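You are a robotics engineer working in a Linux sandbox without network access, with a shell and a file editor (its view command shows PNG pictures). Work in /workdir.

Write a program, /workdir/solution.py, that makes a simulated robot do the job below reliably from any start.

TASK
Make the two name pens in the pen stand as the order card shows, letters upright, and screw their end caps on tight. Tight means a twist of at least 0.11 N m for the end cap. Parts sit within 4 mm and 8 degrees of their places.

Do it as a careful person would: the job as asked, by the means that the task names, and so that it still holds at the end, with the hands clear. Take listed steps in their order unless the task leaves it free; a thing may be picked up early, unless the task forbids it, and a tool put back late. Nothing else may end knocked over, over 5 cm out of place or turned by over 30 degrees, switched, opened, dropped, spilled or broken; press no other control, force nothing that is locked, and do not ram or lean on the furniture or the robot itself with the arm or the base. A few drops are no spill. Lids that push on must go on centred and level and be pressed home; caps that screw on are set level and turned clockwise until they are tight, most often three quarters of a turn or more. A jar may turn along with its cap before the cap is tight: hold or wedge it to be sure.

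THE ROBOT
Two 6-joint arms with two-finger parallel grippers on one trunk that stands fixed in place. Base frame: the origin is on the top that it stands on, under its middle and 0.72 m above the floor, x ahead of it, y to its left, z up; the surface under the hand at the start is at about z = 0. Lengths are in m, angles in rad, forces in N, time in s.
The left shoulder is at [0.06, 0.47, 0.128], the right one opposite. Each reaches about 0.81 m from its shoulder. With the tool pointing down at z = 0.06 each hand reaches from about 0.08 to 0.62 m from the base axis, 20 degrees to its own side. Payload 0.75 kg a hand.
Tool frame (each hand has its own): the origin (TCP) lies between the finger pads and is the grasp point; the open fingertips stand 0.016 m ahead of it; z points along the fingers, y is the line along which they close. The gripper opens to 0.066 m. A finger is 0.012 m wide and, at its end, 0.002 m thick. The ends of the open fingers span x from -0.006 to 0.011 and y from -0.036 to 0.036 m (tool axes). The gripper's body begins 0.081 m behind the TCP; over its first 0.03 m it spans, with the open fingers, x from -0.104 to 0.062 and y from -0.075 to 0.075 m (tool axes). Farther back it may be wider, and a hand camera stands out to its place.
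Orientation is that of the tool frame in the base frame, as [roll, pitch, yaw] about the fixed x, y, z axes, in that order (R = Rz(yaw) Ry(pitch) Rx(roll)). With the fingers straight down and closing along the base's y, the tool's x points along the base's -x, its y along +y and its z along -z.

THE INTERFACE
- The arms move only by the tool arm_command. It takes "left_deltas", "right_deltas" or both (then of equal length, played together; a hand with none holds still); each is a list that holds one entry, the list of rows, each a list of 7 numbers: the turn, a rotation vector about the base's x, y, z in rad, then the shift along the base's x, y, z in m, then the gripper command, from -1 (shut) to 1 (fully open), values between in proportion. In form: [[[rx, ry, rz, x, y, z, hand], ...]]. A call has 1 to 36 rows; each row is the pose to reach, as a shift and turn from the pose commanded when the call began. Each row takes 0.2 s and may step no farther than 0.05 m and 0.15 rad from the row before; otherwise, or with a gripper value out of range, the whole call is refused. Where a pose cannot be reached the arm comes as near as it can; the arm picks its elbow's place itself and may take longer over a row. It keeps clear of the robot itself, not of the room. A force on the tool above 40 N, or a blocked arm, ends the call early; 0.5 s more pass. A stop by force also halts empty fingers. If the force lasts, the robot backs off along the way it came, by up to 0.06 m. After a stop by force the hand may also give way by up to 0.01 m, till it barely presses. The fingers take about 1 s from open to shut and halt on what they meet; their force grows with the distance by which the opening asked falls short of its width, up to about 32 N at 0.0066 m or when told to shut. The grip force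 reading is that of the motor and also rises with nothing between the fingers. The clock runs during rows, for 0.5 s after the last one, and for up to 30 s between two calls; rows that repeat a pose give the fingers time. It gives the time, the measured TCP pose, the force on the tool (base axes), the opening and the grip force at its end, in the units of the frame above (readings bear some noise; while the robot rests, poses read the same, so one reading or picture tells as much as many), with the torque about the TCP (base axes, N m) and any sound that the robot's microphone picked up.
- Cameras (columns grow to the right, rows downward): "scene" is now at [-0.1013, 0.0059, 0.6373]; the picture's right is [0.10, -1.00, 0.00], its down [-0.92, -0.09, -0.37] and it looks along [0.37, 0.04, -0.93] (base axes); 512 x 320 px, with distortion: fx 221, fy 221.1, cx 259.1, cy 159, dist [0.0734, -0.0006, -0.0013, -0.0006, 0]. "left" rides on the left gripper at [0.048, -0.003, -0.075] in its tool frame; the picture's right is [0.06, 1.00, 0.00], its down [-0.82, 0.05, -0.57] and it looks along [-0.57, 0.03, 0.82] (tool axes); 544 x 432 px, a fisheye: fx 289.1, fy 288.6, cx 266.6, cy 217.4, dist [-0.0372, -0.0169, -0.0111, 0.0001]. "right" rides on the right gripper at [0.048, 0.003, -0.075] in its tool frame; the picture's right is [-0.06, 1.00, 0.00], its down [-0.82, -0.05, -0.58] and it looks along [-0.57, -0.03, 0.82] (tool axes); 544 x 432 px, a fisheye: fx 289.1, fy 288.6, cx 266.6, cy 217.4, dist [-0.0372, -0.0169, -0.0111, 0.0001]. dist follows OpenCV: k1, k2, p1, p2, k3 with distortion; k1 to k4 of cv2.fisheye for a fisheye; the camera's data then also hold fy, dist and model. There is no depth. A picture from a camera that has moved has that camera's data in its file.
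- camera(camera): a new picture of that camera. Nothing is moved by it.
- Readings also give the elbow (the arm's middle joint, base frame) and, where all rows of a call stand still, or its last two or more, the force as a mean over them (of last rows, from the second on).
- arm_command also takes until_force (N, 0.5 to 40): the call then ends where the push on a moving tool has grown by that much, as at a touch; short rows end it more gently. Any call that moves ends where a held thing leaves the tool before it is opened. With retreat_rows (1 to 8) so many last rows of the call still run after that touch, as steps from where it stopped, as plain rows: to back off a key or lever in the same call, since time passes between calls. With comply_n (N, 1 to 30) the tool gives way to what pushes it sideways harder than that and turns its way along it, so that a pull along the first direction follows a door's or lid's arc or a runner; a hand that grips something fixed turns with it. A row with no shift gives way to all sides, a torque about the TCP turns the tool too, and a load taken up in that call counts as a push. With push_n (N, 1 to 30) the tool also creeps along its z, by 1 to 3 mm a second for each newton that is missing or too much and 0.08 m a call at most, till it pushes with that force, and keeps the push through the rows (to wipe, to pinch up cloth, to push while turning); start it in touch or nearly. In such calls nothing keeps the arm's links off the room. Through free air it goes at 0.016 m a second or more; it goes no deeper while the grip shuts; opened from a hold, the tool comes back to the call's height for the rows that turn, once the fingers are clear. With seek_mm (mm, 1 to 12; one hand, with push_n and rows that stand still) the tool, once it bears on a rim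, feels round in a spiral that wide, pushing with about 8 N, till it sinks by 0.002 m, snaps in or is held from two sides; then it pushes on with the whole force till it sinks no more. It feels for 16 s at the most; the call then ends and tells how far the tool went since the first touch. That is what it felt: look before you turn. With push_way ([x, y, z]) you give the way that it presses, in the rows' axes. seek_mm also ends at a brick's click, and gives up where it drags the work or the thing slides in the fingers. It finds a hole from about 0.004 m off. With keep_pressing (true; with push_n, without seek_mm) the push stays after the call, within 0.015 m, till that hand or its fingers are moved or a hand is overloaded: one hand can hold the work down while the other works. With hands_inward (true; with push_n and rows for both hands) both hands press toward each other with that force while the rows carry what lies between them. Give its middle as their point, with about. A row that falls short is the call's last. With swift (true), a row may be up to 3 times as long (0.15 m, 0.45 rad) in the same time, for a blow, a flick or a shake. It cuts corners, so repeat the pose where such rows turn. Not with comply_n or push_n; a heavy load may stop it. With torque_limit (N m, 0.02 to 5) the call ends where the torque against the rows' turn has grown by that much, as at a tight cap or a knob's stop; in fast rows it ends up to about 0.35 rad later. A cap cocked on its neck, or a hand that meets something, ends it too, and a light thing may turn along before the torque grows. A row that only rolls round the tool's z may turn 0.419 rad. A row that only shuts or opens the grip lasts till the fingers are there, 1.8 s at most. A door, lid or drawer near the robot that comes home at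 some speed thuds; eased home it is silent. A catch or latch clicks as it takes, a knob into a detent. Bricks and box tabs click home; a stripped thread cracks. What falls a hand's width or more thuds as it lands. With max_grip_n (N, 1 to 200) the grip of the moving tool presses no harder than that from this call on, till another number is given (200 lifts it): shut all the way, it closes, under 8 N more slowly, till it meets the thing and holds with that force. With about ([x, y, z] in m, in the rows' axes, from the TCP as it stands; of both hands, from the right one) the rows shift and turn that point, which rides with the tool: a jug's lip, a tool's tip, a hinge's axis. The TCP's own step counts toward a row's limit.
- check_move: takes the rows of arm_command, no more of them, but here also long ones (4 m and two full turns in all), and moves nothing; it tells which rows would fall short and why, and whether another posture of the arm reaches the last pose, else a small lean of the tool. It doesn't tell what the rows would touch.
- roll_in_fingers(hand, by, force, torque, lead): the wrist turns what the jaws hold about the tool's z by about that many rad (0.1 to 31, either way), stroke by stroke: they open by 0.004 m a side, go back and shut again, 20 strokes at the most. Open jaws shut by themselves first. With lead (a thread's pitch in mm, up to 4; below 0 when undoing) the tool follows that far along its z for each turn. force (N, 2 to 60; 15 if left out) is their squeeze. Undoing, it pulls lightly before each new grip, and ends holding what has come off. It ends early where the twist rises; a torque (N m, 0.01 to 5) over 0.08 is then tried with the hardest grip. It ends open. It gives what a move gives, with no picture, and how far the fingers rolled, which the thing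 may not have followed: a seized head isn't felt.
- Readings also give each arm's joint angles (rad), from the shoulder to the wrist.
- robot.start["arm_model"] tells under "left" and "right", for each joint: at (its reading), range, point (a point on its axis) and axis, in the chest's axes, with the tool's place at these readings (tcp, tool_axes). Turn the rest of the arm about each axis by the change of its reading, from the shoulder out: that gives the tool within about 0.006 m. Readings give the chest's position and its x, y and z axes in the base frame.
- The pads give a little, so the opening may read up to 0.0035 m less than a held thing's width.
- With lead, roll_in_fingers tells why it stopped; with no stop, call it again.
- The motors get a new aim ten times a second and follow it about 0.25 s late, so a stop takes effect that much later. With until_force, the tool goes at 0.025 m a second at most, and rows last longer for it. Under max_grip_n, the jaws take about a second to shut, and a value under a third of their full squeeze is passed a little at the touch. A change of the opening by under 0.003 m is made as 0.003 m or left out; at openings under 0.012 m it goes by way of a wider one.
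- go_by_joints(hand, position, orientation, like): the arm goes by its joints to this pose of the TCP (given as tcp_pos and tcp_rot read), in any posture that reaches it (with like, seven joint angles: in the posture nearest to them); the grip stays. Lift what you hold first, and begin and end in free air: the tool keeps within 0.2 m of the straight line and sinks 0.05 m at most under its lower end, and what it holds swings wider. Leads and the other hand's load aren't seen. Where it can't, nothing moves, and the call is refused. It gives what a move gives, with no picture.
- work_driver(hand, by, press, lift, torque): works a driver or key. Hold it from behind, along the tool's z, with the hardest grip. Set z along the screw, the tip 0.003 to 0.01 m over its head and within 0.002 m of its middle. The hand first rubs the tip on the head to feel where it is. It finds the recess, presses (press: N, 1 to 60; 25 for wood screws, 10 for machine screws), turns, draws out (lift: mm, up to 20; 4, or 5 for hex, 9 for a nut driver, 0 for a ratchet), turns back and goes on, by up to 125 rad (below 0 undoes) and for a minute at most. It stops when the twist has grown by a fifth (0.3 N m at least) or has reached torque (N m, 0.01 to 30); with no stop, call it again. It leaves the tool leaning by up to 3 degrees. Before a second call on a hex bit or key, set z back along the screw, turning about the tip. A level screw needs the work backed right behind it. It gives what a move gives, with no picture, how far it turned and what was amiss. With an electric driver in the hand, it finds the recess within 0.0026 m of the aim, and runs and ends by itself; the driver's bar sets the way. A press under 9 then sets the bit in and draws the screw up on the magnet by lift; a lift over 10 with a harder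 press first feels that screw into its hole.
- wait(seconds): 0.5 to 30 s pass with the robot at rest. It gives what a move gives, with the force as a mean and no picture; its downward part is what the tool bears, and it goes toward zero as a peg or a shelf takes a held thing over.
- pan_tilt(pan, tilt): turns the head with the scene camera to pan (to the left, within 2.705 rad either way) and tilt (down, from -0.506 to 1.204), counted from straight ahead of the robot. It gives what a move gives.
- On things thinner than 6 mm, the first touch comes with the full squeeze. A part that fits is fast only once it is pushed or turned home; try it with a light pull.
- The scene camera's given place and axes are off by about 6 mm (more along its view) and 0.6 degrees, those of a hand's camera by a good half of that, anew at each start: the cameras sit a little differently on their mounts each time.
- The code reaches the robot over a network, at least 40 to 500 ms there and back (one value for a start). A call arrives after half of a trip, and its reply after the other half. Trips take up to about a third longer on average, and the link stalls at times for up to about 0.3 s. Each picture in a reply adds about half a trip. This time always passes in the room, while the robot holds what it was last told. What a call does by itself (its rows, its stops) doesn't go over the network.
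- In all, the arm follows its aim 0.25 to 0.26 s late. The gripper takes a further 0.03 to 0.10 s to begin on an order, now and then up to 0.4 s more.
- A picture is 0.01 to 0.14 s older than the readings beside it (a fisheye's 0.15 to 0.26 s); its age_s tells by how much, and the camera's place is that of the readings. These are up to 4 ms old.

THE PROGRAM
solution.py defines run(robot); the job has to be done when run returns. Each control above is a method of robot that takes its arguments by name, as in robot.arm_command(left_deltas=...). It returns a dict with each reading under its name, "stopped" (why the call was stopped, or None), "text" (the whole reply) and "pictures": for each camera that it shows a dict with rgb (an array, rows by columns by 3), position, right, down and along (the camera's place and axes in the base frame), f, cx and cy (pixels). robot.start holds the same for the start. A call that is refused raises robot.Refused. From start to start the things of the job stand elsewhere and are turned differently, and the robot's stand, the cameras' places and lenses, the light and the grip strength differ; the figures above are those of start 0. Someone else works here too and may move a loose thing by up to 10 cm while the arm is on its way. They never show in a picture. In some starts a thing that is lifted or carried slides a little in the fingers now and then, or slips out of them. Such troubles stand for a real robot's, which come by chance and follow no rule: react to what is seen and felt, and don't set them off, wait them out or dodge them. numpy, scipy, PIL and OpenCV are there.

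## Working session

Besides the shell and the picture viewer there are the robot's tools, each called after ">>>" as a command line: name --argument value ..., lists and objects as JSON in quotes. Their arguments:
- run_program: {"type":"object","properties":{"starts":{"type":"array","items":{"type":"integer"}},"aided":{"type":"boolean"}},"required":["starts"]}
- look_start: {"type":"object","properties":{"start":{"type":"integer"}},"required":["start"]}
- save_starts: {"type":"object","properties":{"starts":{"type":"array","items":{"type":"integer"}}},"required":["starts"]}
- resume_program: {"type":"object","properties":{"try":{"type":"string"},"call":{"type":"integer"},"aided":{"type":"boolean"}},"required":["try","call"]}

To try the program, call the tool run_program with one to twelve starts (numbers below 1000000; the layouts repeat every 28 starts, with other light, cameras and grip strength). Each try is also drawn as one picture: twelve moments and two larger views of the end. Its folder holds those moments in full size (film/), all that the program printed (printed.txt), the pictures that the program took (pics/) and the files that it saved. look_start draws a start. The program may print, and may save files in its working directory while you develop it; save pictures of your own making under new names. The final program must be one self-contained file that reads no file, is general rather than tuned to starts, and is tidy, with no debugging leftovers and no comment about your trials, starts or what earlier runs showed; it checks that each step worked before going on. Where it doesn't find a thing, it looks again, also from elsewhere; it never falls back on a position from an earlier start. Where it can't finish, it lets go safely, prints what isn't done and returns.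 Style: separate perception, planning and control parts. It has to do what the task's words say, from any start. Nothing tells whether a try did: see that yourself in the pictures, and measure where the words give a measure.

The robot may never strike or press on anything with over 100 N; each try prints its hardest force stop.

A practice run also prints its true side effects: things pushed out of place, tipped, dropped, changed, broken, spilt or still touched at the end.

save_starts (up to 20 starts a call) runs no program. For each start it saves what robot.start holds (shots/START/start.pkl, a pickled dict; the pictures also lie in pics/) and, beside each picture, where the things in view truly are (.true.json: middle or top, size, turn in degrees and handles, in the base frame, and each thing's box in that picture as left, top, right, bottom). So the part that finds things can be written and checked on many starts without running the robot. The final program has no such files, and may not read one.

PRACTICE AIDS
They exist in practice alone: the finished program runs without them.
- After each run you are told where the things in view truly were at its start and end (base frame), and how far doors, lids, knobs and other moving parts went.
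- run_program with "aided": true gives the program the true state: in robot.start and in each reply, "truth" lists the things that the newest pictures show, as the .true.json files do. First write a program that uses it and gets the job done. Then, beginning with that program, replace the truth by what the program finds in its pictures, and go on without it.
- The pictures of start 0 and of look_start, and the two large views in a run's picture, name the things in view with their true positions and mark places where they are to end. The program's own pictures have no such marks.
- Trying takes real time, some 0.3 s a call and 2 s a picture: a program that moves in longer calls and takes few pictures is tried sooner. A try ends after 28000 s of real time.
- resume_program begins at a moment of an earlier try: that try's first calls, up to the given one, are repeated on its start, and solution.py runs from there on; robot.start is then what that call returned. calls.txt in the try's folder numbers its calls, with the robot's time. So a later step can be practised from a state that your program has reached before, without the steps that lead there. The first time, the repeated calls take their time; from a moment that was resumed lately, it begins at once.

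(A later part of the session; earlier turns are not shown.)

```bash
cd /workdir && cat src/10_geometry.py src/20_camera.py src/25_parts.py src/30_outline.py
```

```text
import itertools
from contextlib import suppress
from dataclasses import dataclass, field
from functools import cached_property

import cv2
import numpy as np
from scipy import ndimage
from scipy.optimize import least_squares, linear_sum_assignment
from scipy.sparse.csgraph import dijkstra
from scipy.spatial.distance import cdist
from scipy.spatial.transform import Rotation

# ============================================================================
# Geometry
# ============================================================================

X, Y, UP = np.eye(3)
SIDES = ("left", "right")


def unit(v):
    v = np.asarray(v, float)
    return v / np.linalg.norm(v, axis=-1, keepdims=True)


def wrap(angle, period=2 * np.pi):
    return (angle + period / 2) % period - period / 2


def heading(v):
    return np.arctan2(v[..., 1], v[..., 0])


def level(yaw):
    """The horizontal unit vector with this heading."""
    return np.stack([np.cos(yaw), np.sin(yaw), np.zeros_like(yaw)], -1)


def rotation(vector):
    return Rotation.from_rotvec(np.array(vector, float)).as_matrix()


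def rotation_vector(matrix):
    return Rotation.from_matrix(matrix).as_rotvec()


def axis_turn(axis, angle):
    """Rotation matrices about a coordinate axis, for any array of angles."""
    angle = np.asarray(angle, float)
    i, j = (axis + 1) % 3, (axis + 2) % 3
    m = np.zeros(angle.shape + (3, 3))
    m[..., axis, axis] = 1
    m[..., i, i] = m[..., j, j] = np.cos(angle)
    m[..., j, i] = np.sin(angle)
    m[..., i, j] = -np.sin(angle)
    return m


def tool_frame(yaw, tilt=0.0, twist=0.0):
    """Fingers down, then leant by tilt toward the heading yaw; the camera trails."""
    return axis_turn(2, yaw) @ axis_turn(1, np.pi - np.asarray(tilt)) @ axis_turn(2, twist)


def apply(matrices, vectors):
    return np.einsum("...ij,...j->...i", matrices, vectors)


def transpose(matrices):
    return np.swapaxes(matrices, -1, -2)


class Kinematics:
    """Closed-form model of one arm, with the errors that calibration finds in it.

    Joints: waist, shoulder, elbow, forearm roll, wrist pitch, wrist twist. The
    wrist pitch is kept positive, so that no path crosses the wrist's singularity.
    """

    JOINTS = [0, 1, 3, 4, 5, 6]
    ERROR_SPREAD = np.repeat([0.003, 0.005, 0.015, 0.05, 0.008, 0.003, 0.0015], 3)

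    def __init__(self, model, chest):
        at, limits, point, axis = (np.array(model[key])[self.JOINTS] for key in ("at", "range", "point", "axis"))
        upper, fore, hand = point[2] - point[1], point[4] - point[2], np.array(model["tcp"]) - point[4]
        self.signs = np.sign([axis[0, 2], 1, 1, axis[3] @ fore, 1, axis[5] @ hand])
        self.shoulder = point[1] + chest
        self.lengths = np.linalg.norm([upper, fore, hand], axis=1)
        self.crook = np.arctan2(upper @ level(at[0] * self.signs[0]), upper[2]) - at[1]
        self.low, self.high = limits[:, 0] + 0.1, limits[:, 1] - 0.1
        self.low[[2, 4]] = 0.45, 0.3
        self.set_errors(0 * self.ERROR_SPREAD)

    def set_errors(self, errors):
        """Camera shift and turn, six joint offsets, base turn and shift, three link lengths."""
        self.errors = errors
        self.offsets, self.base_turn, self.true_shoulder = errors[6:12], rotation(errors[12:15]), self.shoulder + errors[15:18]
        self.true_lengths = self.lengths + errors[18:]

    def forward(self, q, lengths):
        """Elbow, wrist, TCP and tool frame, from the shoulder."""
        waist = axis_turn(2, q[..., 0])
        elbow = lengths[0] * (waist @ axis_turn(1, q[..., 1] + self.crook))[..., 2]
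        forearm = waist @ axis_turn(1, q[..., 1] + q[..., 2])
        wrist = elbow + lengths[1] * forearm[..., 2]
        frame = forearm @ axis_turn(2, q[..., 3]) @ axis_turn(1, q[..., 4]) @ axis_turn(2, q[..., 5])
        return elbow, wrist, wrist + lengths[2] * frame[..., 2], frame

    def inverse(self, tcp, frame, lengths):
        """Joints for a pose given from the shoulder; NaN where it is out of reach."""
        upper, fore, hand = lengths
        wrist = tcp - hand * frame[..., 2]
        out, up = np.hypot(wrist[..., 0], wrist[..., 1]), wrist[..., 2]
        with np.errstate(invalid="ignore"):
            bend = np.arccos((out ** 2 + up ** 2 - upper ** 2 - fore ** 2) / (2 * upper * fore))
        lean = np.arctan2(out, up) - np.arctan2(fore * np.sin(bend), upper + fore * np.cos(bend))
        waist = heading(wrist)
        m = transpose(axis_turn(2, waist) @ axis_turn(1, lean + bend)) @ frame
        return np.stack(np.broadcast_arrays(
            waist, lean - self.crook, bend + self.crook, np.arctan2(m[..., 1, 2], m[..., 0, 2]),
            np.arccos(np.clip(m[..., 2, 2], -1, 1)), np.arctan2(m[..., 2, 1], -m[..., 2, 0])), -1)

    def read_pose(self, q):
        """The tool's pose as the robot itself reckons it."""
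        _, _, tcp, frame = self.forward(q, self.lengths)
        return self.shoulder + tcp, frame

    def read_joints(self, position, frame):
        return self.inverse(position - self.shoulder, frame, self.lengths)

    def links(self, q):
        """True elbow, wrist, TCP and tool frame."""
        *points, frame = self.forward(q + self.offsets, self.true_lengths)
        return *(point @ self.base_turn.T + self.true_shoulder for point in points), self.base_turn @ frame

    def pose(self, q):
        return self.links(q)[2:]

    def joints(self, position, frame):
        """Joint readings at which the tool truly has this pose."""
        tcp = (position - self.true_shoulder) @ self.base_turn
        return self.inverse(tcp, self.base_turn.T @ frame, self.true_lengths) - self.offsets

    def room(self, q):
        """Angle left to the nearest joint limit; negative if there is none."""
        return np.nan_to_num(np.minimum(q - self.low, self.high - q), nan=-1.0).min(-1)

    def sag(self, q):
        """How far the soft joints give under the arm's own weight."""
        elbow, wrist, tcp, _ = self.forward(q, self.lengths)
        out, sag = level(q[..., 0]), np.zeros(np.shape(q))
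        on_elbow = ((1.3 * (wrist - elbow) + 0.35 * (tcp - wrist)) * out).sum(-1)
        sag[..., 1] = 0.003 + 0.015 * (on_elbow + 2.2 * (elbow * out).sum(-1))
        sag[..., 2] = 0.022 * on_elbow
        sag[..., 3] = -0.008 * np.sin(q[..., 3]) * np.sin(q[..., 4]) * np.sin(q[..., 1] + q[..., 2])
        return sag

    def jacobian(self, q, point):
        """Motion of a point that rides with the tool, per joint."""
        position, frame = self.pose(q + 1e-5 * np.vstack([np.zeros(6), np.eye(6)]))
        moved = position + frame @ point
        return (moved[1:] - moved[0]).T / 1e-5


# ============================================================================
# Perception
# ============================================================================

WOOD = np.array([190.0, 160.0, 110.0])


class View:
    """A picture with its lens and its place in the room; gain makes the table's colour WOOD."""

    def __init__(self, data, gain=1.0, arm=None, q=None):
        self.rgb = (np.asarray(data["rgb"])[..., :3] * gain).astype(np.float32)
        self.focal = np.array([data["f"], data.get("fy", data["f"])])
        self.middle = np.array([data["cx"], data["cy"]])
        self.dist = np.array(data.get("dist", np.zeros(5)), float)
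        self.fisheye = data.get("model") == "fisheye"
        self.position, self.frame = given_place(data)
        self.arm, self.q = arm, q
        self.update()

    def update(self):
        """Take over the newest calibration of the arm that carries the camera."""
        if self.arm is not None:
            self.position, self.frame = self.arm.camera_pose(self.q)

    def pixels(self, local):
        """Pixels of points given in the camera's axes."""
        x, y, z, k = local[..., 0], local[..., 1], local[..., 2], self.dist
        if self.fisheye:
            across = np.maximum(np.hypot(x, y), 1e-12)
            angle = np.arctan2(across, z)
            t = np.minimum(angle, 1.15) ** 2
            scale = angle * (1 + t * (k[0] + t * (k[1] + t * (k[2] + t * k[3])))) / across
            x, y = x * scale, y * scale
        else:
            a, b = x / np.maximum(z, 1e-3), y / np.maximum(z, 1e-3)
            r = np.minimum(a * a + b * b, 4.0)
            scale = 1 + r * (k[0] + r * (k[1] + r * k[4]))
            x = a * scale + 2 * k[2] * a * b + k[3] * (r + 2 * a * a)
            y = b * scale + 2 * k[3] * a * b + k[2] * (r + 2 * b * b)
        return np.stack([x, y], -1) * self.focal + self.middle

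    def directions(self, pixels):
        """Inverse of pixels: unit vectors in the camera's axes."""
        aim = (np.asarray(pixels, float) - self.middle) / self.focal
        flat = aim.copy()
        for _ in range(16):
            if self.fisheye:
                angle = np.linalg.norm(flat, axis=-1, keepdims=True)
                local = np.concatenate([flat * np.sinc(angle / np.pi), np.cos(angle)], -1)
            else:
                local = np.concatenate([flat, np.ones_like(flat[..., :1])], -1)
            flat += 0.7 * (aim - (self.pixels(local) - self.middle) / self.focal)
        return unit(local)

    def project(self, points):
        return self.pixels((np.asarray(points) - self.position) @ self.frame)

    def toward(self, points):
        return unit((np.asarray(points) - self.position) @ self.frame)

    def at_height(self, directions, z):
        """Where lines of sight, given in the camera's axes, come down to this height."""
        rays = directions @ self.frame.T
        return self.position + rays * (z - self.position[2]) / np.minimum(rays[..., 2:], -1e-3)

    def pixel_size(self, point):
        return np.linalg.norm(point - self.position, axis=-1) / self.focal[0]

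    def holds(self, pixels, border):
        inside = ((pixels > border) & (pixels < np.array(self.rgb.shape[1::-1]) - border)).all(-1)
        return inside & (np.linalg.norm(pixels - self.middle, axis=-1) < (self.focal[0] - border if self.fisheye else np.inf))

    def frames(self, points, border=6):
        return self.holds(self.project(points), border)

    def sample(self, points):
        """The colours at a grid of points in the room."""
        pixels = self.project(points).astype(np.float32)
        return cv2.remap(self.rgb, pixels[..., 0], pixels[..., 1], cv2.INTER_CUBIC, borderMode=cv2.BORDER_REPLICATE)

    @cached_property
    def spots(self):
        return find_spots(self)


def given_place(picture):
    axes = np.array([picture["right"], picture["down"], picture["along"]]).T
    return np.array(picture["position"], float), Rotation.from_matrix(axes).as_matrix()


def grid(centre, down, right, rows, columns):
    """Points centre + rows * down + columns * right, laid out as a picture."""
    return centre + np.multiply.outer(rows, down)[:, None] + np.multiply.outer(columns, right)


def white_balance(picture):
    view = View(picture)
    table = grid(np.zeros(3), X, Y, np.linspace(0, 0.5, 40), np.linspace(-0.5, 0.5, 70))
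    colours = view.sample(table)[view.frames(table)]
    red, green, blue = colours.T
    wood = colours[(red > 0.97 * green) & (green > 1.08 * blue) & (red > 80)]
    return WOOD / np.median(wood, 0) if len(wood) > 20 else np.ones(3)


# ---- The parts, and how they look


def tones(rgb):
    """Brightness, greenness and blueness on a log scale; all are zero for bare wood."""
    logs = np.log((np.maximum(rgb, 0) + 10) / (WOOD + 10))
    return logs.mean(-1), logs[..., 1] - logs[..., 0], logs[..., 2] - logs[..., 0]


def colour_range(light=(-9, 9), green=(-9, 9), blue=(-9, 9)):
    """A function that tells, from 0 to 1, whether colours lie within these tones."""
    def likeness(rgb):
        inside = [np.minimum(tone - low, high - tone) for tone, (low, high) in zip(tones(rgb), (light, green, blue))]
        return np.clip(0.5 + np.min(inside, 0) / 0.16, 0, 1)
    return likeness


def turned_shape(profile, sides=24):
    """Corner points of a body of revolution, from (radius, height) pairs in mm."""
    ring = level(np.arange(sides) * 2 * np.pi / sides)
    return 1e-3 * np.vstack([ring * radius + UP * height for radius, height in profile])


def round_bead_shape(radius, height):
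    return turned_shape([(np.sqrt(radius ** 2 - z ** 2), z) for z in np.linspace(-height / 2, height / 2, 11)])


@dataclass(frozen=True, eq=False)
class Kind:
    """A sort of part. Its frame lies in the middle of what is gripped, z up along the hole or rod."""
    name: str
    width: float
    height: float
    shape: np.ndarray
    colour: object
    lengths: tuple    # least and greatest extents of its patch of colour in a picture
    breadths: tuple
    least_score: float    # of a fit that can be believed


WHITE = colour_range(light=(-0.5, 9), green=(0.0, 0.32), blue=(0.23, 0.54))
GREY = colour_range(light=(-0.9, 9), green=(0.0, 0.32), blue=(0.18, 0.54))
DARK = colour_range(light=(-9, -0.75))
BARE_WOOD = colour_range(light=(-0.75, 0.4), green=(-0.14, 0.14), blue=(-0.3, 0.22))
MAT = colour_range(light=(-1.0, -0.15), green=(0.1, 0.4), blue=(0.48, 0.9))
BARREL = turned_shape([(5.9, -32), (5.9, 32)])

CUBE = Kind("letter bead", 0.015, 0.015, 0.0075 * np.array(list(itertools.product((-1, 1), repeat=3))),
            WHITE, (0.0135, 0.029), (0.011, 0.024), 0.72)
PINK = Kind("pink bead", 0.018, 0.014, round_bead_shape(9, 14),
            colour_range(light=(-1.2, 9), green=(-0.9, -0.17), blue=(-0.22, 0.3)), (0.013, 0.024), (0.010, 0.022), 0.4)
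YELLOW = Kind("yellow bead", 0.026, 0.022, round_bead_shape(13, 22),
              colour_range(light=(-1.3, 9), green=(-0.2, 0.2), blue=(-9, -0.45)), (0.019, 0.033), (0.016, 0.031), 0.4)
CAP = Kind("end cap", 0.014, 0.014, turned_shape([(6.7, -7), (6.7, 3), (6.1, 5), (4.8, 6.4), (2.8, 7)]),
           GREY, (0.006, 0.0165), (0.004, 0.014), 0.3)
TEAL = Kind("teal pen", 0.011, 0.064, BARREL, colour_range(green=(0.42, 9), blue=(0.45, 9)), (0.042, 0.078), (0.006, 0.02), 0.4)
PURPLE = Kind("purple pen", 0.011, 0.064, BARREL, colour_range(light=(-1.2, 9), green=(-9, -0.03), blue=(0.28, 9)),
              (0.042, 0.078), (0.006, 0.02), 0.4)
PENS = (TEAL, PURPLE)
KINDS = (CUBE, PINK, YELLOW, CAP, TEAL, PURPLE)

# What the order card shows on each pen, from the barrel up; a letter stands for its bead.
ORDER = {TEAL: [*"ELBBEP", PINK], PURPLE: [YELLOW, *"TOOS", YELLOW]}


def resting_height(kind):
    return (kind.width if kind in PENS else kind.height) / 2


@dataclass
class Spot:
    """A patch of a part's colour, in the camera's axes; sizes are angles."""
    kind: Kind
    direction: np.ndarray
    length: float
    breadth: float
    on_table: float    # the share of its surroundings that is bare table


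def find_spots(view):
    smooth = cv2.GaussianBlur(view.rgb, (0, 0), 0.6)
    table, spots = np.maximum(BARE_WOOD(smooth), MAT(smooth)), []
    for kind in KINDS:
        mask = (kind.colour(smooth) > 0.5).astype(np.uint8)
        if kind is CUBE:
            bright = (tones(smooth)[0] > 0.1).astype(np.uint8)
            mask &= cv2.dilate(bright, np.ones((31, 31), np.uint8)) & (bright | cv2.morphologyEx(mask, cv2.MORPH_OPEN, np.ones((3, 3), np.uint8)))
        for contour in cv2.findContours(mask, cv2.RETR_LIST, cv2.CHAIN_APPROX_SIMPLE)[0]:
            if not 0.5 <= -cv2.contourArea(contour, oriented=True) < 20000:
                continue
            corners = (cv2.convexHull(contour) + [[0.5, 0], [0, 0.5], [-0.5, 0], [0, -0.5]]).reshape(-1, 2)
            if not view.holds(corners, 2).all():
                continue
            rays = view.directions(corners)
            ahead = unit(rays.mean(0))
            across = unit(np.cross(Y, ahead))
            axes = np.array([across, np.cross(ahead, across)])
            hull = cv2.convexHull((1000 * rays @ axes.T / (rays @ ahead)[:, None]).astype(np.float32))
            m = cv2.moments(hull)
            spreads, ways = np.linalg.eigh(np.array([[m["mu20"], m["mu11"]], [m["mu11"], m["mu02"]]]) / m["m00"])
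            breadth, length = np.sqrt(14 * spreads) / 1000
            middle = np.array([m["m10"], m["m01"]]) / m["m00"] / 1000
            ring = middle + (level(np.arange(24) / 24 * 2 * np.pi)[:, :2] * (0.5 * np.array([breadth, length]) + 0.5 * breadth + 0.008)) @ ways.T
            around = ndimage.map_coordinates(table, view.pixels(ahead + ring @ axes).T[::-1], order=0, mode="nearest")
            spots.append(Spot(kind, unit(ahead + middle @ axes), length, breadth, around.mean()))
    return spots


def sightings(view, slack=0.0):
    """(spot, place on the table) for the spots that have the size of their kind there."""
    found = []
    for spot in view.spots:
        kind = spot.kind
        place = view.at_height(spot.direction, 0.0135 if kind in (CUBE, CAP) else resting_height(kind))
        place[2] = resting_height(kind)
        distance = np.linalg.norm(place - view.position)
        loose = 1 + slack + 50 * view.pixel_size(place)
        if distance < 1.0 and spot.on_table > (0.7 if kind is CAP else 0.4) and all(low / loose < size * distance < high * loose for size, (low, high)
                                  in ((spot.length, kind.lengths), (spot.breadth, kind.breadths))):
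            found.append((spot, place))
    return found


# ---- Fitting the outline of a known convex shape to one or more pictures


def outline(view, corners, count=90):
    """Points on the outline of a convex body as this view sees it, with outward normals."""
    rays = corners - view.position
    ahead = unit(rays.mean(0))
    across = unit(np.cross(ahead, view.frame[:, 1]))
    flat = rays @ np.array([across, np.cross(ahead, across)]).T / (rays @ ahead)[:, None]
    ring = cv2.convexHull(flat.astype(np.float32), returnPoints=False)[:, 0]
    ring = np.append(ring, ring[0])
    gone = np.concatenate([[0], np.cumsum(np.linalg.norm(np.diff(flat[ring], axis=0), axis=1))])
    marks = (np.arange(count) + 0.5) * gone[-1] / count
    points = np.column_stack([np.interp(marks, gone, axis) for axis in corners[ring].T])
    edges = np.diff(corners[ring], axis=0)[np.searchsorted(gone, marks) - 1]
    normals = unit(np.cross(edges, points - view.position))
    return points, normals * np.sign(((points - corners.mean(0)) * normals).sum(1))[:, None]


def edge_strength(view, points, normals, offsets, colour):
    """How much each place along each normal looks like the edge of a thing of this colour."""
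    strip = view.sample(points[:, None] + offsets[:, None] * normals[:, None])
    pixel = view.pixel_size(points.mean(0)) / (offsets[1] - offsets[0])
    slope = pixel * np.linalg.norm(ndimage.gaussian_filter1d(np.sqrt(strip.clip(0) + 8), 0.7 * pixel, 1, order=1), axis=2)
    strength = slope / (slope + 0.7)
    if colour is not None:
        inside = ndimage.shift(colour(strip), (0, 1.6 * pixel), order=1, mode="nearest")
        strength *= 0.15 + 0.85 * inside
    return strength


@dataclass
class Fit:
    position: np.ndarray
    frame: np.ndarray
    score: float
    swelling: float = 0.0


def fit_outline(views, shape, position, frame, freedom, colour=None, usable=None):
    """The pose near the given one whose outline lies best on edges in the pictures.

    Each row of freedom is a change (shift, turn, swelling) that the pose may be off by, either way.
    usable(view, points, normals) tells which outline points can be trusted.
    """
    freedom = np.array(freedom, float)
    spread = np.random.default_rng(0).uniform(-1, 1, (1200, len(freedom)))
    spread[0] = 0
    total, score = np.zeros(len(freedom)), 0.0
    for scales, count in (((1.0, 0.4, 0.15), 1200), ((0.12, 0.06, 0.03, 0.015), 300)):
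        strengths, levers = [], []
        reach = scales[0] * 1.6 * np.linalg.norm(freedom[:, :3], axis=1).max() + 0.003
        step = max(min(view.pixel_size(position) for view in views) / 3, reach / 150)
        offsets = np.arange(-int(reach / step), int(reach / step) + 1) * step
        for view in views:
            points, normals = outline(view, position + shape @ frame.T)
            keep = view.frames(points) & (True if usable is None else usable(view, points, normals))
            if keep.sum() >= 6:
                points, normals = points[keep], normals[keep]
                strengths.append(edge_strength(view, points, normals, offsets, colour))
                levers.append(np.column_stack([normals, np.cross(points - position, normals), np.ones(len(points))]) @ freedom.T / step)
        if not strengths:
            return Fit(position, frame, 0.0)
        strengths, levers, best = np.vstack(strengths), np.vstack(levers), np.zeros(len(freedom))
        for scale in scales:
            blur = 0.5 * scale * np.sqrt((levers ** 2).sum(1).mean()) / count ** (1 / max(len(freedom), 2))
            soft = ndimage.gaussian_filter1d(strengths, max(blur, 0.3), 1)
            trials = best + scale * spread[:count]
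            where = np.clip(len(offsets) // 2 + total @ freedom[:, 6] / step + trials @ levers.T, 0, len(offsets) - 1.001)
            low, share, rows = where.astype(int), where % 1, np.arange(len(soft))
            scores = (soft[rows, low] * (1 - share) + soft[rows, low + 1] * share).mean(1)
            pick = np.argmax(scores - 0.015 * ((total + trials) ** 2).sum(1))
            best, score = trials[pick], scores[pick]
        total, motion = total + best, best @ freedom
        position, frame = position + motion[:3], rotation(motion[3:6]) @ frame
    return Fit(position, frame, score, total @ freedom[:, 6])


def shifts(*vectors):
    return [[*v, 0, 0, 0, 0] for v in vectors]


def turns(*vectors):
    return [[0, 0, 0, *v, 0] for v in vectors]


def swelling(amount):
    return [[0, 0, 0, 0, 0, 0, amount]]
```

```bash
cd /workdir && cat src/35_room.py src/45_letters.py src/48_bench.py src/48_closeups.py
```

```text
# ---- The stand and the order card

STAND_TOP = 0.0465
CARD_WIDTH, CARD_HEIGHT = 0.42, 0.28
HOLE = turned_shape([(6.8, 0)])


def find_stand(view):
    """Rough middles of the two holes, by matching the stand's top in a view from above."""
    step, best = 0.002, (0.3, None)
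    xs, ys = np.arange(0.05, 0.5, step), np.arange(-0.4, 0.4, step)
    top = view.sample(grid(UP * STAND_TOP, X, Y, xs, ys))
    offsets = grid(np.zeros(3), X, Y, np.arange(-14, 15) * step, np.arange(-40, 41) * step)
    for yaw in np.radians(np.arange(-40, 41, 2)):
        across, along, _ = np.moveaxis(offsets @ axis_turn(2, yaw), -1, 0)
        model = np.full(offsets.shape, (190, 135, 75), np.float32)
        model[np.hypot(abs(along) - 0.045, across) < 0.007] = 40, 25, 10
        model[(abs(along - 0.064) < 0.004) & (abs(across) < 0.015)] = 50, 160, 145
        model[(abs(along + 0.064) < 0.004) & (abs(across) < 0.015)] = 135, 70, 150
        _, score, _, (column, row) = cv2.minMaxLoc(cv2.matchTemplate(top, cv2.GaussianBlur(model, (0, 0), 1), cv2.TM_CCOEFF_NORMED))
        if score > best[0]:
            middle, half = np.array([xs[row + 14], ys[column + 40], STAND_TOP]), 0.045 * level(yaw + np.pi / 2)
            best = score, {TEAL: middle + half, PURPLE: middle - half}
    return best[1]


def refine_hole(views, hole, ways):
    return fit_outline(views, HOLE, hole, np.eye(3), shifts(*ways), DARK).position


def find_card(view):
    """The middle and the heading of the line along which the card's face meets the table."""
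    step, best = 0.004, (0.0, None)
    xs, ys = np.arange(0.25, 0.85, step), np.arange(-0.7, 0.8, step)
    table = grid(np.zeros(3), X, Y, xs, ys)
    colours = view.sample(table)
    paper = (WHITE(colours) * (tones(colours)[0] > -0.2) * view.frames(table, 1)).astype(np.float32)
    offsets = grid(np.zeros(3), X, Y, np.arange(-30, 31) * step, np.arange(-65, 66) * step)
    for yaw in np.radians(np.arange(-24, 25, 1.5)):
        behind, along, _ = np.moveaxis(offsets @ axis_turn(2, yaw), -1, 0)
        beside = abs(along) > CARD_WIDTH / 2
        model = np.where(beside | (behind < 0), -3.0 * (abs(behind + 0.005) < 0.025), np.exp(-np.abs(behind) / 0.03))
        _, score, _, (column, row) = cv2.minMaxLoc(cv2.matchTemplate(paper, model.astype(np.float32), cv2.TM_CCORR))
        if score > max(best[0], 100):
            best = score, (np.array([xs[row + 30], ys[column + 65], 0.0]), yaw)
    return best[1]


# ---- Letter beads: their faces, and what is written on them

LETTERS = "PEBLSOT"
FACE_STEP, FACE_RADIUS = 0.0004, 26    # faces are compared as pictures of 53 by 53 steps


def arc(x, y, half_width, half_height, start, end):
    angles = np.radians(np.linspace(start, end, 16))
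    return [*zip(x + half_width * np.cos(angles), y + half_height * np.sin(angles))]


# Middle lines of the letters' strokes, in mm from the middle of the face, y up.
STROKES = {
    "P": [[(-2.4, -4.4), (-2.4, 3.7), *arc(0.7, 1.5, 2.3, 2.2, 90, -90), (-2.4, -0.7)]],
    "E": [[(3.3, 3.7), (-2.4, 3.7), (-2.4, -3.7), (3.5, -3.7)], [(-2.4, 0.1), (3.0, 0.1)]],
    "B": [[(-2.7, 0.1), (-2.7, 3.7), *arc(0.6, 1.9, 2.0, 1.8, 90, -90), (-2.7, 0.1)],
          [(-2.7, 0.1), (-2.7, -3.7), *arc(0.8, -1.8, 2.2, 1.9, -90, 90)]],
    "L": [[(-2.2, 4.4), (-2.2, -3.7), (3.3, -3.7)]],
    "S": [arc(0, 2.0, 2.5, 1.8, 15, 255) + arc(0, -1.9, 2.8, 1.9, 75, -170)],
    "O": [arc(0, 0, 3.5, 3.8, 0, 180) + arc(0, 0, 3.5, 3.8, 180, 360)],
    "T": [[(-3.7, 3.7), (3.7, 3.7)], [(0, 3.7), (0, -4.4)]],
}
FACE_SPAN = np.arange(-FACE_RADIUS, FACE_RADIUS + 1) * FACE_STEP
FACE_NORMALS = np.vstack([np.eye(3), -np.eye(3)])


def disc(radius):
    return np.clip(0.5 + (radius - np.hypot(*np.meshgrid(FACE_SPAN, FACE_SPAN))) / 0.0008, 0, 1).astype(np.float32)


def letter_ink(letter):
    ink = np.zeros((8 * len(FACE_SPAN),) * 2, np.uint8)
    for stroke in STROKES[letter]:
        points = (np.array(stroke) * [1, -1.04] * 0.001 / FACE_STEP + FACE_RADIUS + 0.5) * 8
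        cv2.polylines(ink, [points.astype(np.int32)], False, 1, thickness=int(8 * 0.0018 / FACE_STEP))
    return cv2.resize(ink.astype(np.float32), None, fx=1 / 8, fy=1 / 8, interpolation=cv2.INTER_AREA)


def top_model(yaw):
    edge = np.abs(grid(np.zeros(3), X, Y, FACE_SPAN, FACE_SPAN) @ axis_turn(2, yaw)).max(-1)
    return np.clip(0.5 + (0.0073 - edge) / 0.0008, 0, 1).astype(np.float32) - 1.3 * disc(0.0018)


INKS = [letter_ink(letter) for letter in LETTERS]
TOP_YAWS = np.radians(np.arange(0, 90, 3))
TOP_MODELS = [top_model(yaw) for yaw in TOP_YAWS]


def best_match(picture, model):
    """The best correlation of a model with a picture, and its offset from the middle in rows and columns."""
    scores = np.pad(cv2.matchTemplate(picture, model, cv2.TM_CCOEFF_NORMED), 1, "reflect")
    row, column = np.add(np.unravel_index(scores[1:-1, 1:-1].argmax(), np.subtract(scores.shape, 2)), 1)
    before, peak, after = np.transpose([scores[row - 1:row + 2, column], scores[row, column - 1:column + 2]])
    fine = 0.5 * (before - after) / np.minimum(before - 2 * peak + after, -1e-9)
    return peak[0], [row, column] + fine - (np.array(scores.shape) - 1) / 2


def face_picture(view, centre, down, right, radius):
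    span = np.arange(-radius, radius + 1) * FACE_STEP
    return np.sqrt(view.sample(grid(centre, down, right, span, span))[..., 2].clip(0))


def unshaded(picture):
    return picture - cv2.GaussianBlur(picture, (0, 0), 5)


def fit_cube(view, position, reach):
    """A cube on the table, by its bright top."""
    picture = face_picture(view, position + UP * CUBE.height / 2, X, Y, FACE_RADIUS + int(reach / FACE_STEP))
    scores, offsets = zip(*(best_match(picture, model) for model in TOP_MODELS))
    best = np.argmax(scores)
    return Fit(position + np.append(offsets[best] * FACE_STEP, 0), axis_turn(2, TOP_YAWS[best]), scores[best])


def read_cube(view, position, frame):
    """Evidence for each letter (columns) with each of the cube's faces (rows) as its upper one."""
    evidence, axes = np.zeros((len(FACE_NORMALS), len(LETTERS))), FACE_NORMALS @ frame.T
    sight, pixel = unit(view.position - position), view.pixel_size(position)
    for normal in axes[axes @ sight > 0.25]:
        weight = min(1.0, (CUBE.width * (normal @ sight) / pixel / 20) ** 2)
        for row, up in zip(evidence, axes):
            is_end = abs(up @ normal) > 0.5
            up = axes[np.argmin(np.abs(axes @ normal))] if is_end else up
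            right = np.cross(up, normal)
            picture = face_picture(view, position + normal * CUBE.width / 2, -up, right, 17)
            picture = unshaded(np.minimum(picture, np.percentile(picture[4:-4, 4:-4], 80)))
            blurs = [0.6 * pixel / FACE_STEP / np.linalg.norm(np.cross(sight, way)) for way in (right, up)]
            models = [unshaded(cv2.GaussianBlur(-ink, (0, 0), blurs[0], sigmaY=blurs[1])[9:-9, 9:-9])[3:-3, 3:-3]
                      for ink in ([disc(0.0018)] if is_end else INKS)]
            row -= weight * np.log(1.02 - np.maximum([best_match(picture, model)[0] for model in models], 0) ** 2)
    return evidence


# ---- What is known about the bench

PEN_BELOW, PEN_ABOVE = 0.045, 0.145    # from the middle of the barrel to the nib and to the rod's tip
ROD_TOP, ROD_LENGTH = 0.194, 0.109     # of a pen that stands in its hole


@dataclass(eq=False)
class Part:
    kind: Kind
    position: np.ndarray
    frame: np.ndarray = field(default_factory=lambda: np.eye(3))
    letters: np.ndarray = field(default_factory=lambda: np.zeros(len(LETTERS)))    # evidence for each
    weight: float = 0.0
    sighted: list = field(default_factory=list)    # (view, place)

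    def balls(self):
        if self.kind not in PENS:
            return np.array([[*self.position, (0.66 if self.kind is CUBE else 0.52) * self.kind.width]])
        along = [self.position + self.frame[:, 2] * z for z in (0.006 - PEN_BELOW, 0.032, PEN_ABOVE)]
        return np.vstack([balls_along(along[0], along[1], 0.007), balls_along(along[1], along[2], 0.003)])


class Bench:
    """The fixed things, the parts that lie loose, and what is on the pens that stand."""

    def __init__(self, arms, post_top):
        self.bases = [arm.kin.shoulder * [1, 1, 0] for arm in arms]
        self.post_top = post_top
        self.holes = self.card = None
        self.parts = []
        self.stacks = {}

    def stand_frame(self):
        return axis_turn(2, heading(self.holes[TEAL] - self.holes[PURPLE]) - np.pi / 2)

    def space(self, extra_balls=(), without=()):
        """The obstacles, but for some parts or standing pens."""
        columns = [[0, 0, 0.054, 0.045], [0, 0, 0.045, 0.065], [0, 0, 0.036, 0.115]]
        boxes = [(np.array([0.78, 0, 0.5]), np.eye(3), np.array([0.15, 1.0, 0.5]))]
        for base in self.bases:
            columns += [[*base[:2], 0.108, 0.012], [*base[:2], 0.07, 0.086], [*base[:2], 0.058, 0.18]]
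            boxes.append((base + [-0.13, 0, 0], np.eye(3), np.array([0.075, 0.065, 0.058])))
        if self.card is not None:
            axes = axis_turn(2, self.card[1]) @ axis_turn(1, 0.17)
            half = np.array([0.06, CARD_WIDTH / 2 + 0.01, CARD_HEIGHT / 2 + 0.02])
            boxes.append((self.card[0] + axes @ [half[0] - 0.005, 0, CARD_HEIGHT / 2], axes, half))
        if self.holes is not None:
            middle = (self.holes[TEAL] + self.holes[PURPLE]) / 2 * [1, 1, 0]
            boxes += [(middle, self.stand_frame(), np.array(half)) for half in ([0.023, 0.076, STAND_TOP], [0.036, 0.096, 0.009])]
        for pen, stack in self.stacks.items():
            if pen not in without:
                columns += [[*self.holes[pen][:2], 0.007, ROD_TOP + 0.002]]
                columns += [[*self.holes[pen][:2], 0.014, self.stack_top(pen)]] if stack else []
        balls = [balls_along([0, 0, 0.11], self.post_top, 0.034), [[*self.post_top, 0.08]], *extra_balls]
        balls += [part.balls() for part in self.parts if part not in without]
        return Space(np.vstack(balls), np.array(columns), boxes)

    def lacks(self, kind):
        """How many parts of this kind are neither in their places nor on the map."""
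        placed = [*self.stacks, *(kind_of(item) for stack in self.stacks.values() for item in stack)]
        return wanted(kind) - placed.count(kind) - sum(part.kind is kind for part in self.parts)

    def stack_top(self, pen):
        return ROD_TOP - ROD_LENGTH + sum(kind_of(item).height for item in self.stacks[pen])

    def letter_of(self, cube):
        """The letter of a cube on the map, when the letters still needed are shared out best."""
        cubes = [part for part in self.parts if part.kind is CUBE]
        needed = [item for pen in PENS for item in ORDER[pen][len(self.stacks.get(pen, [])):] if isinstance(item, str)]
        evidence = np.array([part.letters - part.letters.max() for part in cubes])[:, [LETTERS.index(letter) for letter in needed]]
        return {cubes[row]: needed[column] for row, column in zip(*linear_sum_assignment(-evidence))}.get(cube)

    def offers(self, item):
        """The parts on the map that are this entry of the order."""
        return [part for part in self.parts if part.kind is kind_of(item) and (part.kind is not CUBE or self.letter_of(part) == item)]

    def fixtures(self):
        """The obstacles that are no loose parts."""
        return self.space(without=self.parts)

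    def sightings(self, view):
        """The view's sightings that lie on the open table, in free sight."""
        found, space = sightings(view), self.fixtures()
        if not found:
            return []
        places = np.array([place for _, place in found])
        lines = places[:, None] + np.linspace(0.003, 0.3, 50)[:, None] * unit(view.position - places)[:, None]
        reach = np.linalg.norm(view.position - places, axis=1)[:, None] > np.linspace(0.003, 0.3, 50)
        free = space.gaps(lines, np.where(reach, -0.003, -1.0)) > 0
        free &= (places[:, 0] > -0.14) & (np.abs(places[:, 1]) < 0.66)
        return [sighting for sighting, is_free in zip(found, free) if is_free]


def kind_of(item):
    """The kind of an entry of the order."""
    return CUBE if isinstance(item, str) else item


def gather(bench, views, gate=0.012):
    """Parts from the sightings that agree between views, the best attested first."""
    found = [(spot, place, view) for view in views for spot, place in bench.sightings(view)]
    parts = []
    for kind in KINDS:
        own = [entry for entry in found if entry[0].kind is kind]
        places = np.array([place for _, place, _ in own]).reshape(-1, 3)
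        pixels = np.array([view.pixel_size(place) for _, place, view in own])
        weights = 1 / (1 + (pixels / 0.001) ** 2)
        near = cdist(places, places) < gate + 2 * np.maximum.outer(pixels, pixels)
        while weights.any():
            members = near[np.argmax(near @ weights * (weights > 0))] & (weights > 0)
            position = np.average(places[members], 0, weights[members])
            sighted = [(own[i][2], places[i]) for i in np.flatnonzero(members)]
            parts.append(Part(kind, position, weight=weights[members].sum(), sighted=sighted))
            weights[members] = 0
    return sorted(parts, key=lambda part: -part.weight)


def wanted(kind):
    """How many parts of this kind the order takes."""
    return 1 if kind in PENS else 2 if kind is CAP else sum(kind_of(item) is kind for items in ORDER.values() for item in items)


def locate(view, part, reach):
    """The pose of a part on the table, as one close picture shows it."""
    if part.kind is CUBE:
        return fit_cube(view, part.position, reach)
    freedom = shifts(X * reach, Y * reach) + (turns(UP * 0.12) if part.kind in PENS else [])
    return fit_outline([view], part.kind.shape, part.position, part.frame, freedom, None if part.kind is CAP else part.kind.colour)


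def pen_frame(yaw):
    """The frame of a pen that lies with its rod toward this heading."""
    return axis_turn(2, yaw) @ axis_turn(1, np.pi / 2)


def find_pen_heading(part):
    """Where the rod points, from all views that sighted the barrel."""
    yaws, scores = np.radians(np.arange(0, 360, 1.5)), 0
    along, across = level(yaws)[:, None], level(yaws + np.pi / 2)[:, None]
    for view, place in part.sighted:
        def covered(offset):
            colours = view.sample(place + np.linspace(0.045, 0.14, 30)[:, None] * along + offset * across)
            return 1 - np.maximum(BARE_WOOD(colours), MAT(colours))
        rod = (covered(0) - np.maximum(covered(-0.007), covered(0.007))).clip(0).mean(1)
        barrel = part.kind.colour(view.sample(place + np.linspace(-0.028, 0.028, 12)[:, None] * along)).mean(1)
        scores += (rod + 2 * barrel) / view.pixel_size(place)
    return yaws[np.argmax(scores)]


def refine(part):
    """Settle the pose of a gathered part, and read it, from the views that sighted it."""
    if part.kind in PENS:
        part.frame = pen_frame(find_pen_heading(part))
    fits = [(view, locate(view, Part(part.kind, place, part.frame), 0.004))
            for view, place in part.sighted if view.pixel_size(place) < 0.0016]
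    fits = [(view, fit) for view, fit in fits if fit.score > part.kind.least_score]
    if not fits:
        return
    weights = np.array([view.pixel_size(part.position) ** -2 for view, _ in fits])
    part.position = np.average([fit.position for _, fit in fits], 0, weights)
    if part.kind is CUBE:
        part.frame = axis_turn(2, np.angle(weights @ np.exp([4j * heading(fit.frame[:, 0]) for _, fit in fits])) / 4)
        part.letters = sum(read_cube(view, fit.position, part.frame)[2] for view, fit in fits)


def overlap(a, b):
    balls_a, balls_b = a.balls(), b.balls()
    return (cdist(balls_a[:, :3], balls_b[:, :3]) - balls_a[:, 3:] - balls_b[:, 3]).min() < 0


def add_parts(bench, views):
    """Enter the parts that these views show and that the bench still lacks."""
    for part in sorted(gather(bench, views), key=lambda part: (part.kind is CAP, -part.weight)):
        if part.weight > 0.3 and bench.lacks(part.kind):
            refine(part)
            part.sighted = []
            if not any(overlap(part, other) for other in bench.parts):
                bench.parts.append(part)


# ---- Close looks: a part in the fingers, a barrel over its hole, the tip of a rod

BARREL_END = turned_shape([(6.05, 0), (6.05, 26)])


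def across(view, point):
    """The horizontal direction at right angles to the line of sight."""
    return unit(np.cross(point - view.position, UP))


def past_fingers(opening):
    """A test for outline points that the fingers of the camera's own hand do not hide."""
    def usable(view, points, normals):
        tcp, tool = view.arm.kin.pose(view.q)
        lines = (points + 0.0007 * normals)[:, None] + np.linspace(0.001, 0.06, 40)[:, None] * unit(view.position - points)[:, None]
        x, y, z = np.moveaxis((lines - tcp) @ tool, -1, 0)
        back, out = 0.016 - z, np.abs(y) - opening / 2
        return ~((back > -0.0012) & (np.abs(x - 0.003) < 0.0067 + 0.37 * back) & (out > 0.087 * back - 0.0003) & (out < 0.0032 + 0.5 * back)).any(1)
    return usable


def find_in_hand(view, hold, opening, reach):
    """The pose, in the tool's frame, of a part that may have slid in the fingers."""
    tcp, tool = view.arm.kin.pose(view.q)
    kind, position = hold.kind, tcp + tool @ hold.point
    slide = np.cross(unit(position - view.position), tool[:, 1])
    freedom = shifts(slide * reach, tool[:, 1] * 0.0015) + swelling(0.0004)
    fit = fit_outline([view], kind.shape, position, tool @ hold.turn, freedom, None, past_fingers(opening))
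    return Fit((fit.position - tcp) @ tool, tool.T @ fit.frame, fit.score, fit.swelling)


def picture_axes(view, point):
    """The level and the rising direction at right angles to the line of sight."""
    side = across(view, point)
    return np.array([side, np.cross(side, unit(point - view.position))])


def find_barrel(view, foot, reach=0.004):
    """The lower end of an upright barrel; nothing is learnt along the line of sight."""
    side = across(view, foot)
    freedom = shifts(side * reach, UP * 0.003) + turns(np.cross(UP, side) * 0.08) + swelling(0.0003)
    return fit_outline([view], BARREL_END, foot, np.eye(3), freedom, None, lambda view, points, normals: normals[:, 2] < 0.5)


def barrel_error(views, holes, hole, foot):
    """From two sides: where a barrel's foot is, counted from the hole, and the turn that sets it upright.

    Each view has its own idea of where the hole is, which takes the errors of its arm out.
    """
    fits = [find_barrel(view, foot + own - hole) for view, own in zip(views, holes)]
    if min(fit.score for fit in fits) < 0.4:
        return None
    axes = np.array([picture_axes(view, foot) * [[1], [0.15]] for view in views])
    offsets = apply(axes, np.array([fit.position for fit in fits]) - holes)
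    leans = [fit.frame[:, 2] @ side for fit, side in zip(fits, axes[:, 0])]
    return np.linalg.lstsq(axes.reshape(-1, 3), offsets.ravel())[0], np.cross(np.linalg.lstsq(axes[:, 0], leans)[0], UP)


def rod_shape(length):
    return turned_shape([(0.6, 0), (1.2, -0.6), (1.5, -1.5), (1.5, -1000 * length)])


def find_tip(views, tip, length, reach=0.006):
    """The tip of a standing rod, of which this length is bare."""
    freedom = shifts(X * reach, Y * reach, UP * 0.003) + turns(X * 0.03, Y * 0.03)
    return fit_outline(views, rod_shape(min(length - 0.003, 0.025)), tip, np.eye(3), freedom, None, lambda view, points, normals: normals[:, 2] > -0.3)


def find_on_rod(views, kind, position, opening, reach=0.006, height_reach=0.003):
    """A round bead on a standing pen."""
    freedom = shifts(X * reach, Y * reach, UP * height_reach)
    return fit_outline(views, kind.shape, position, np.eye(3), freedom, kind.colour, past_fingers(opening))
```

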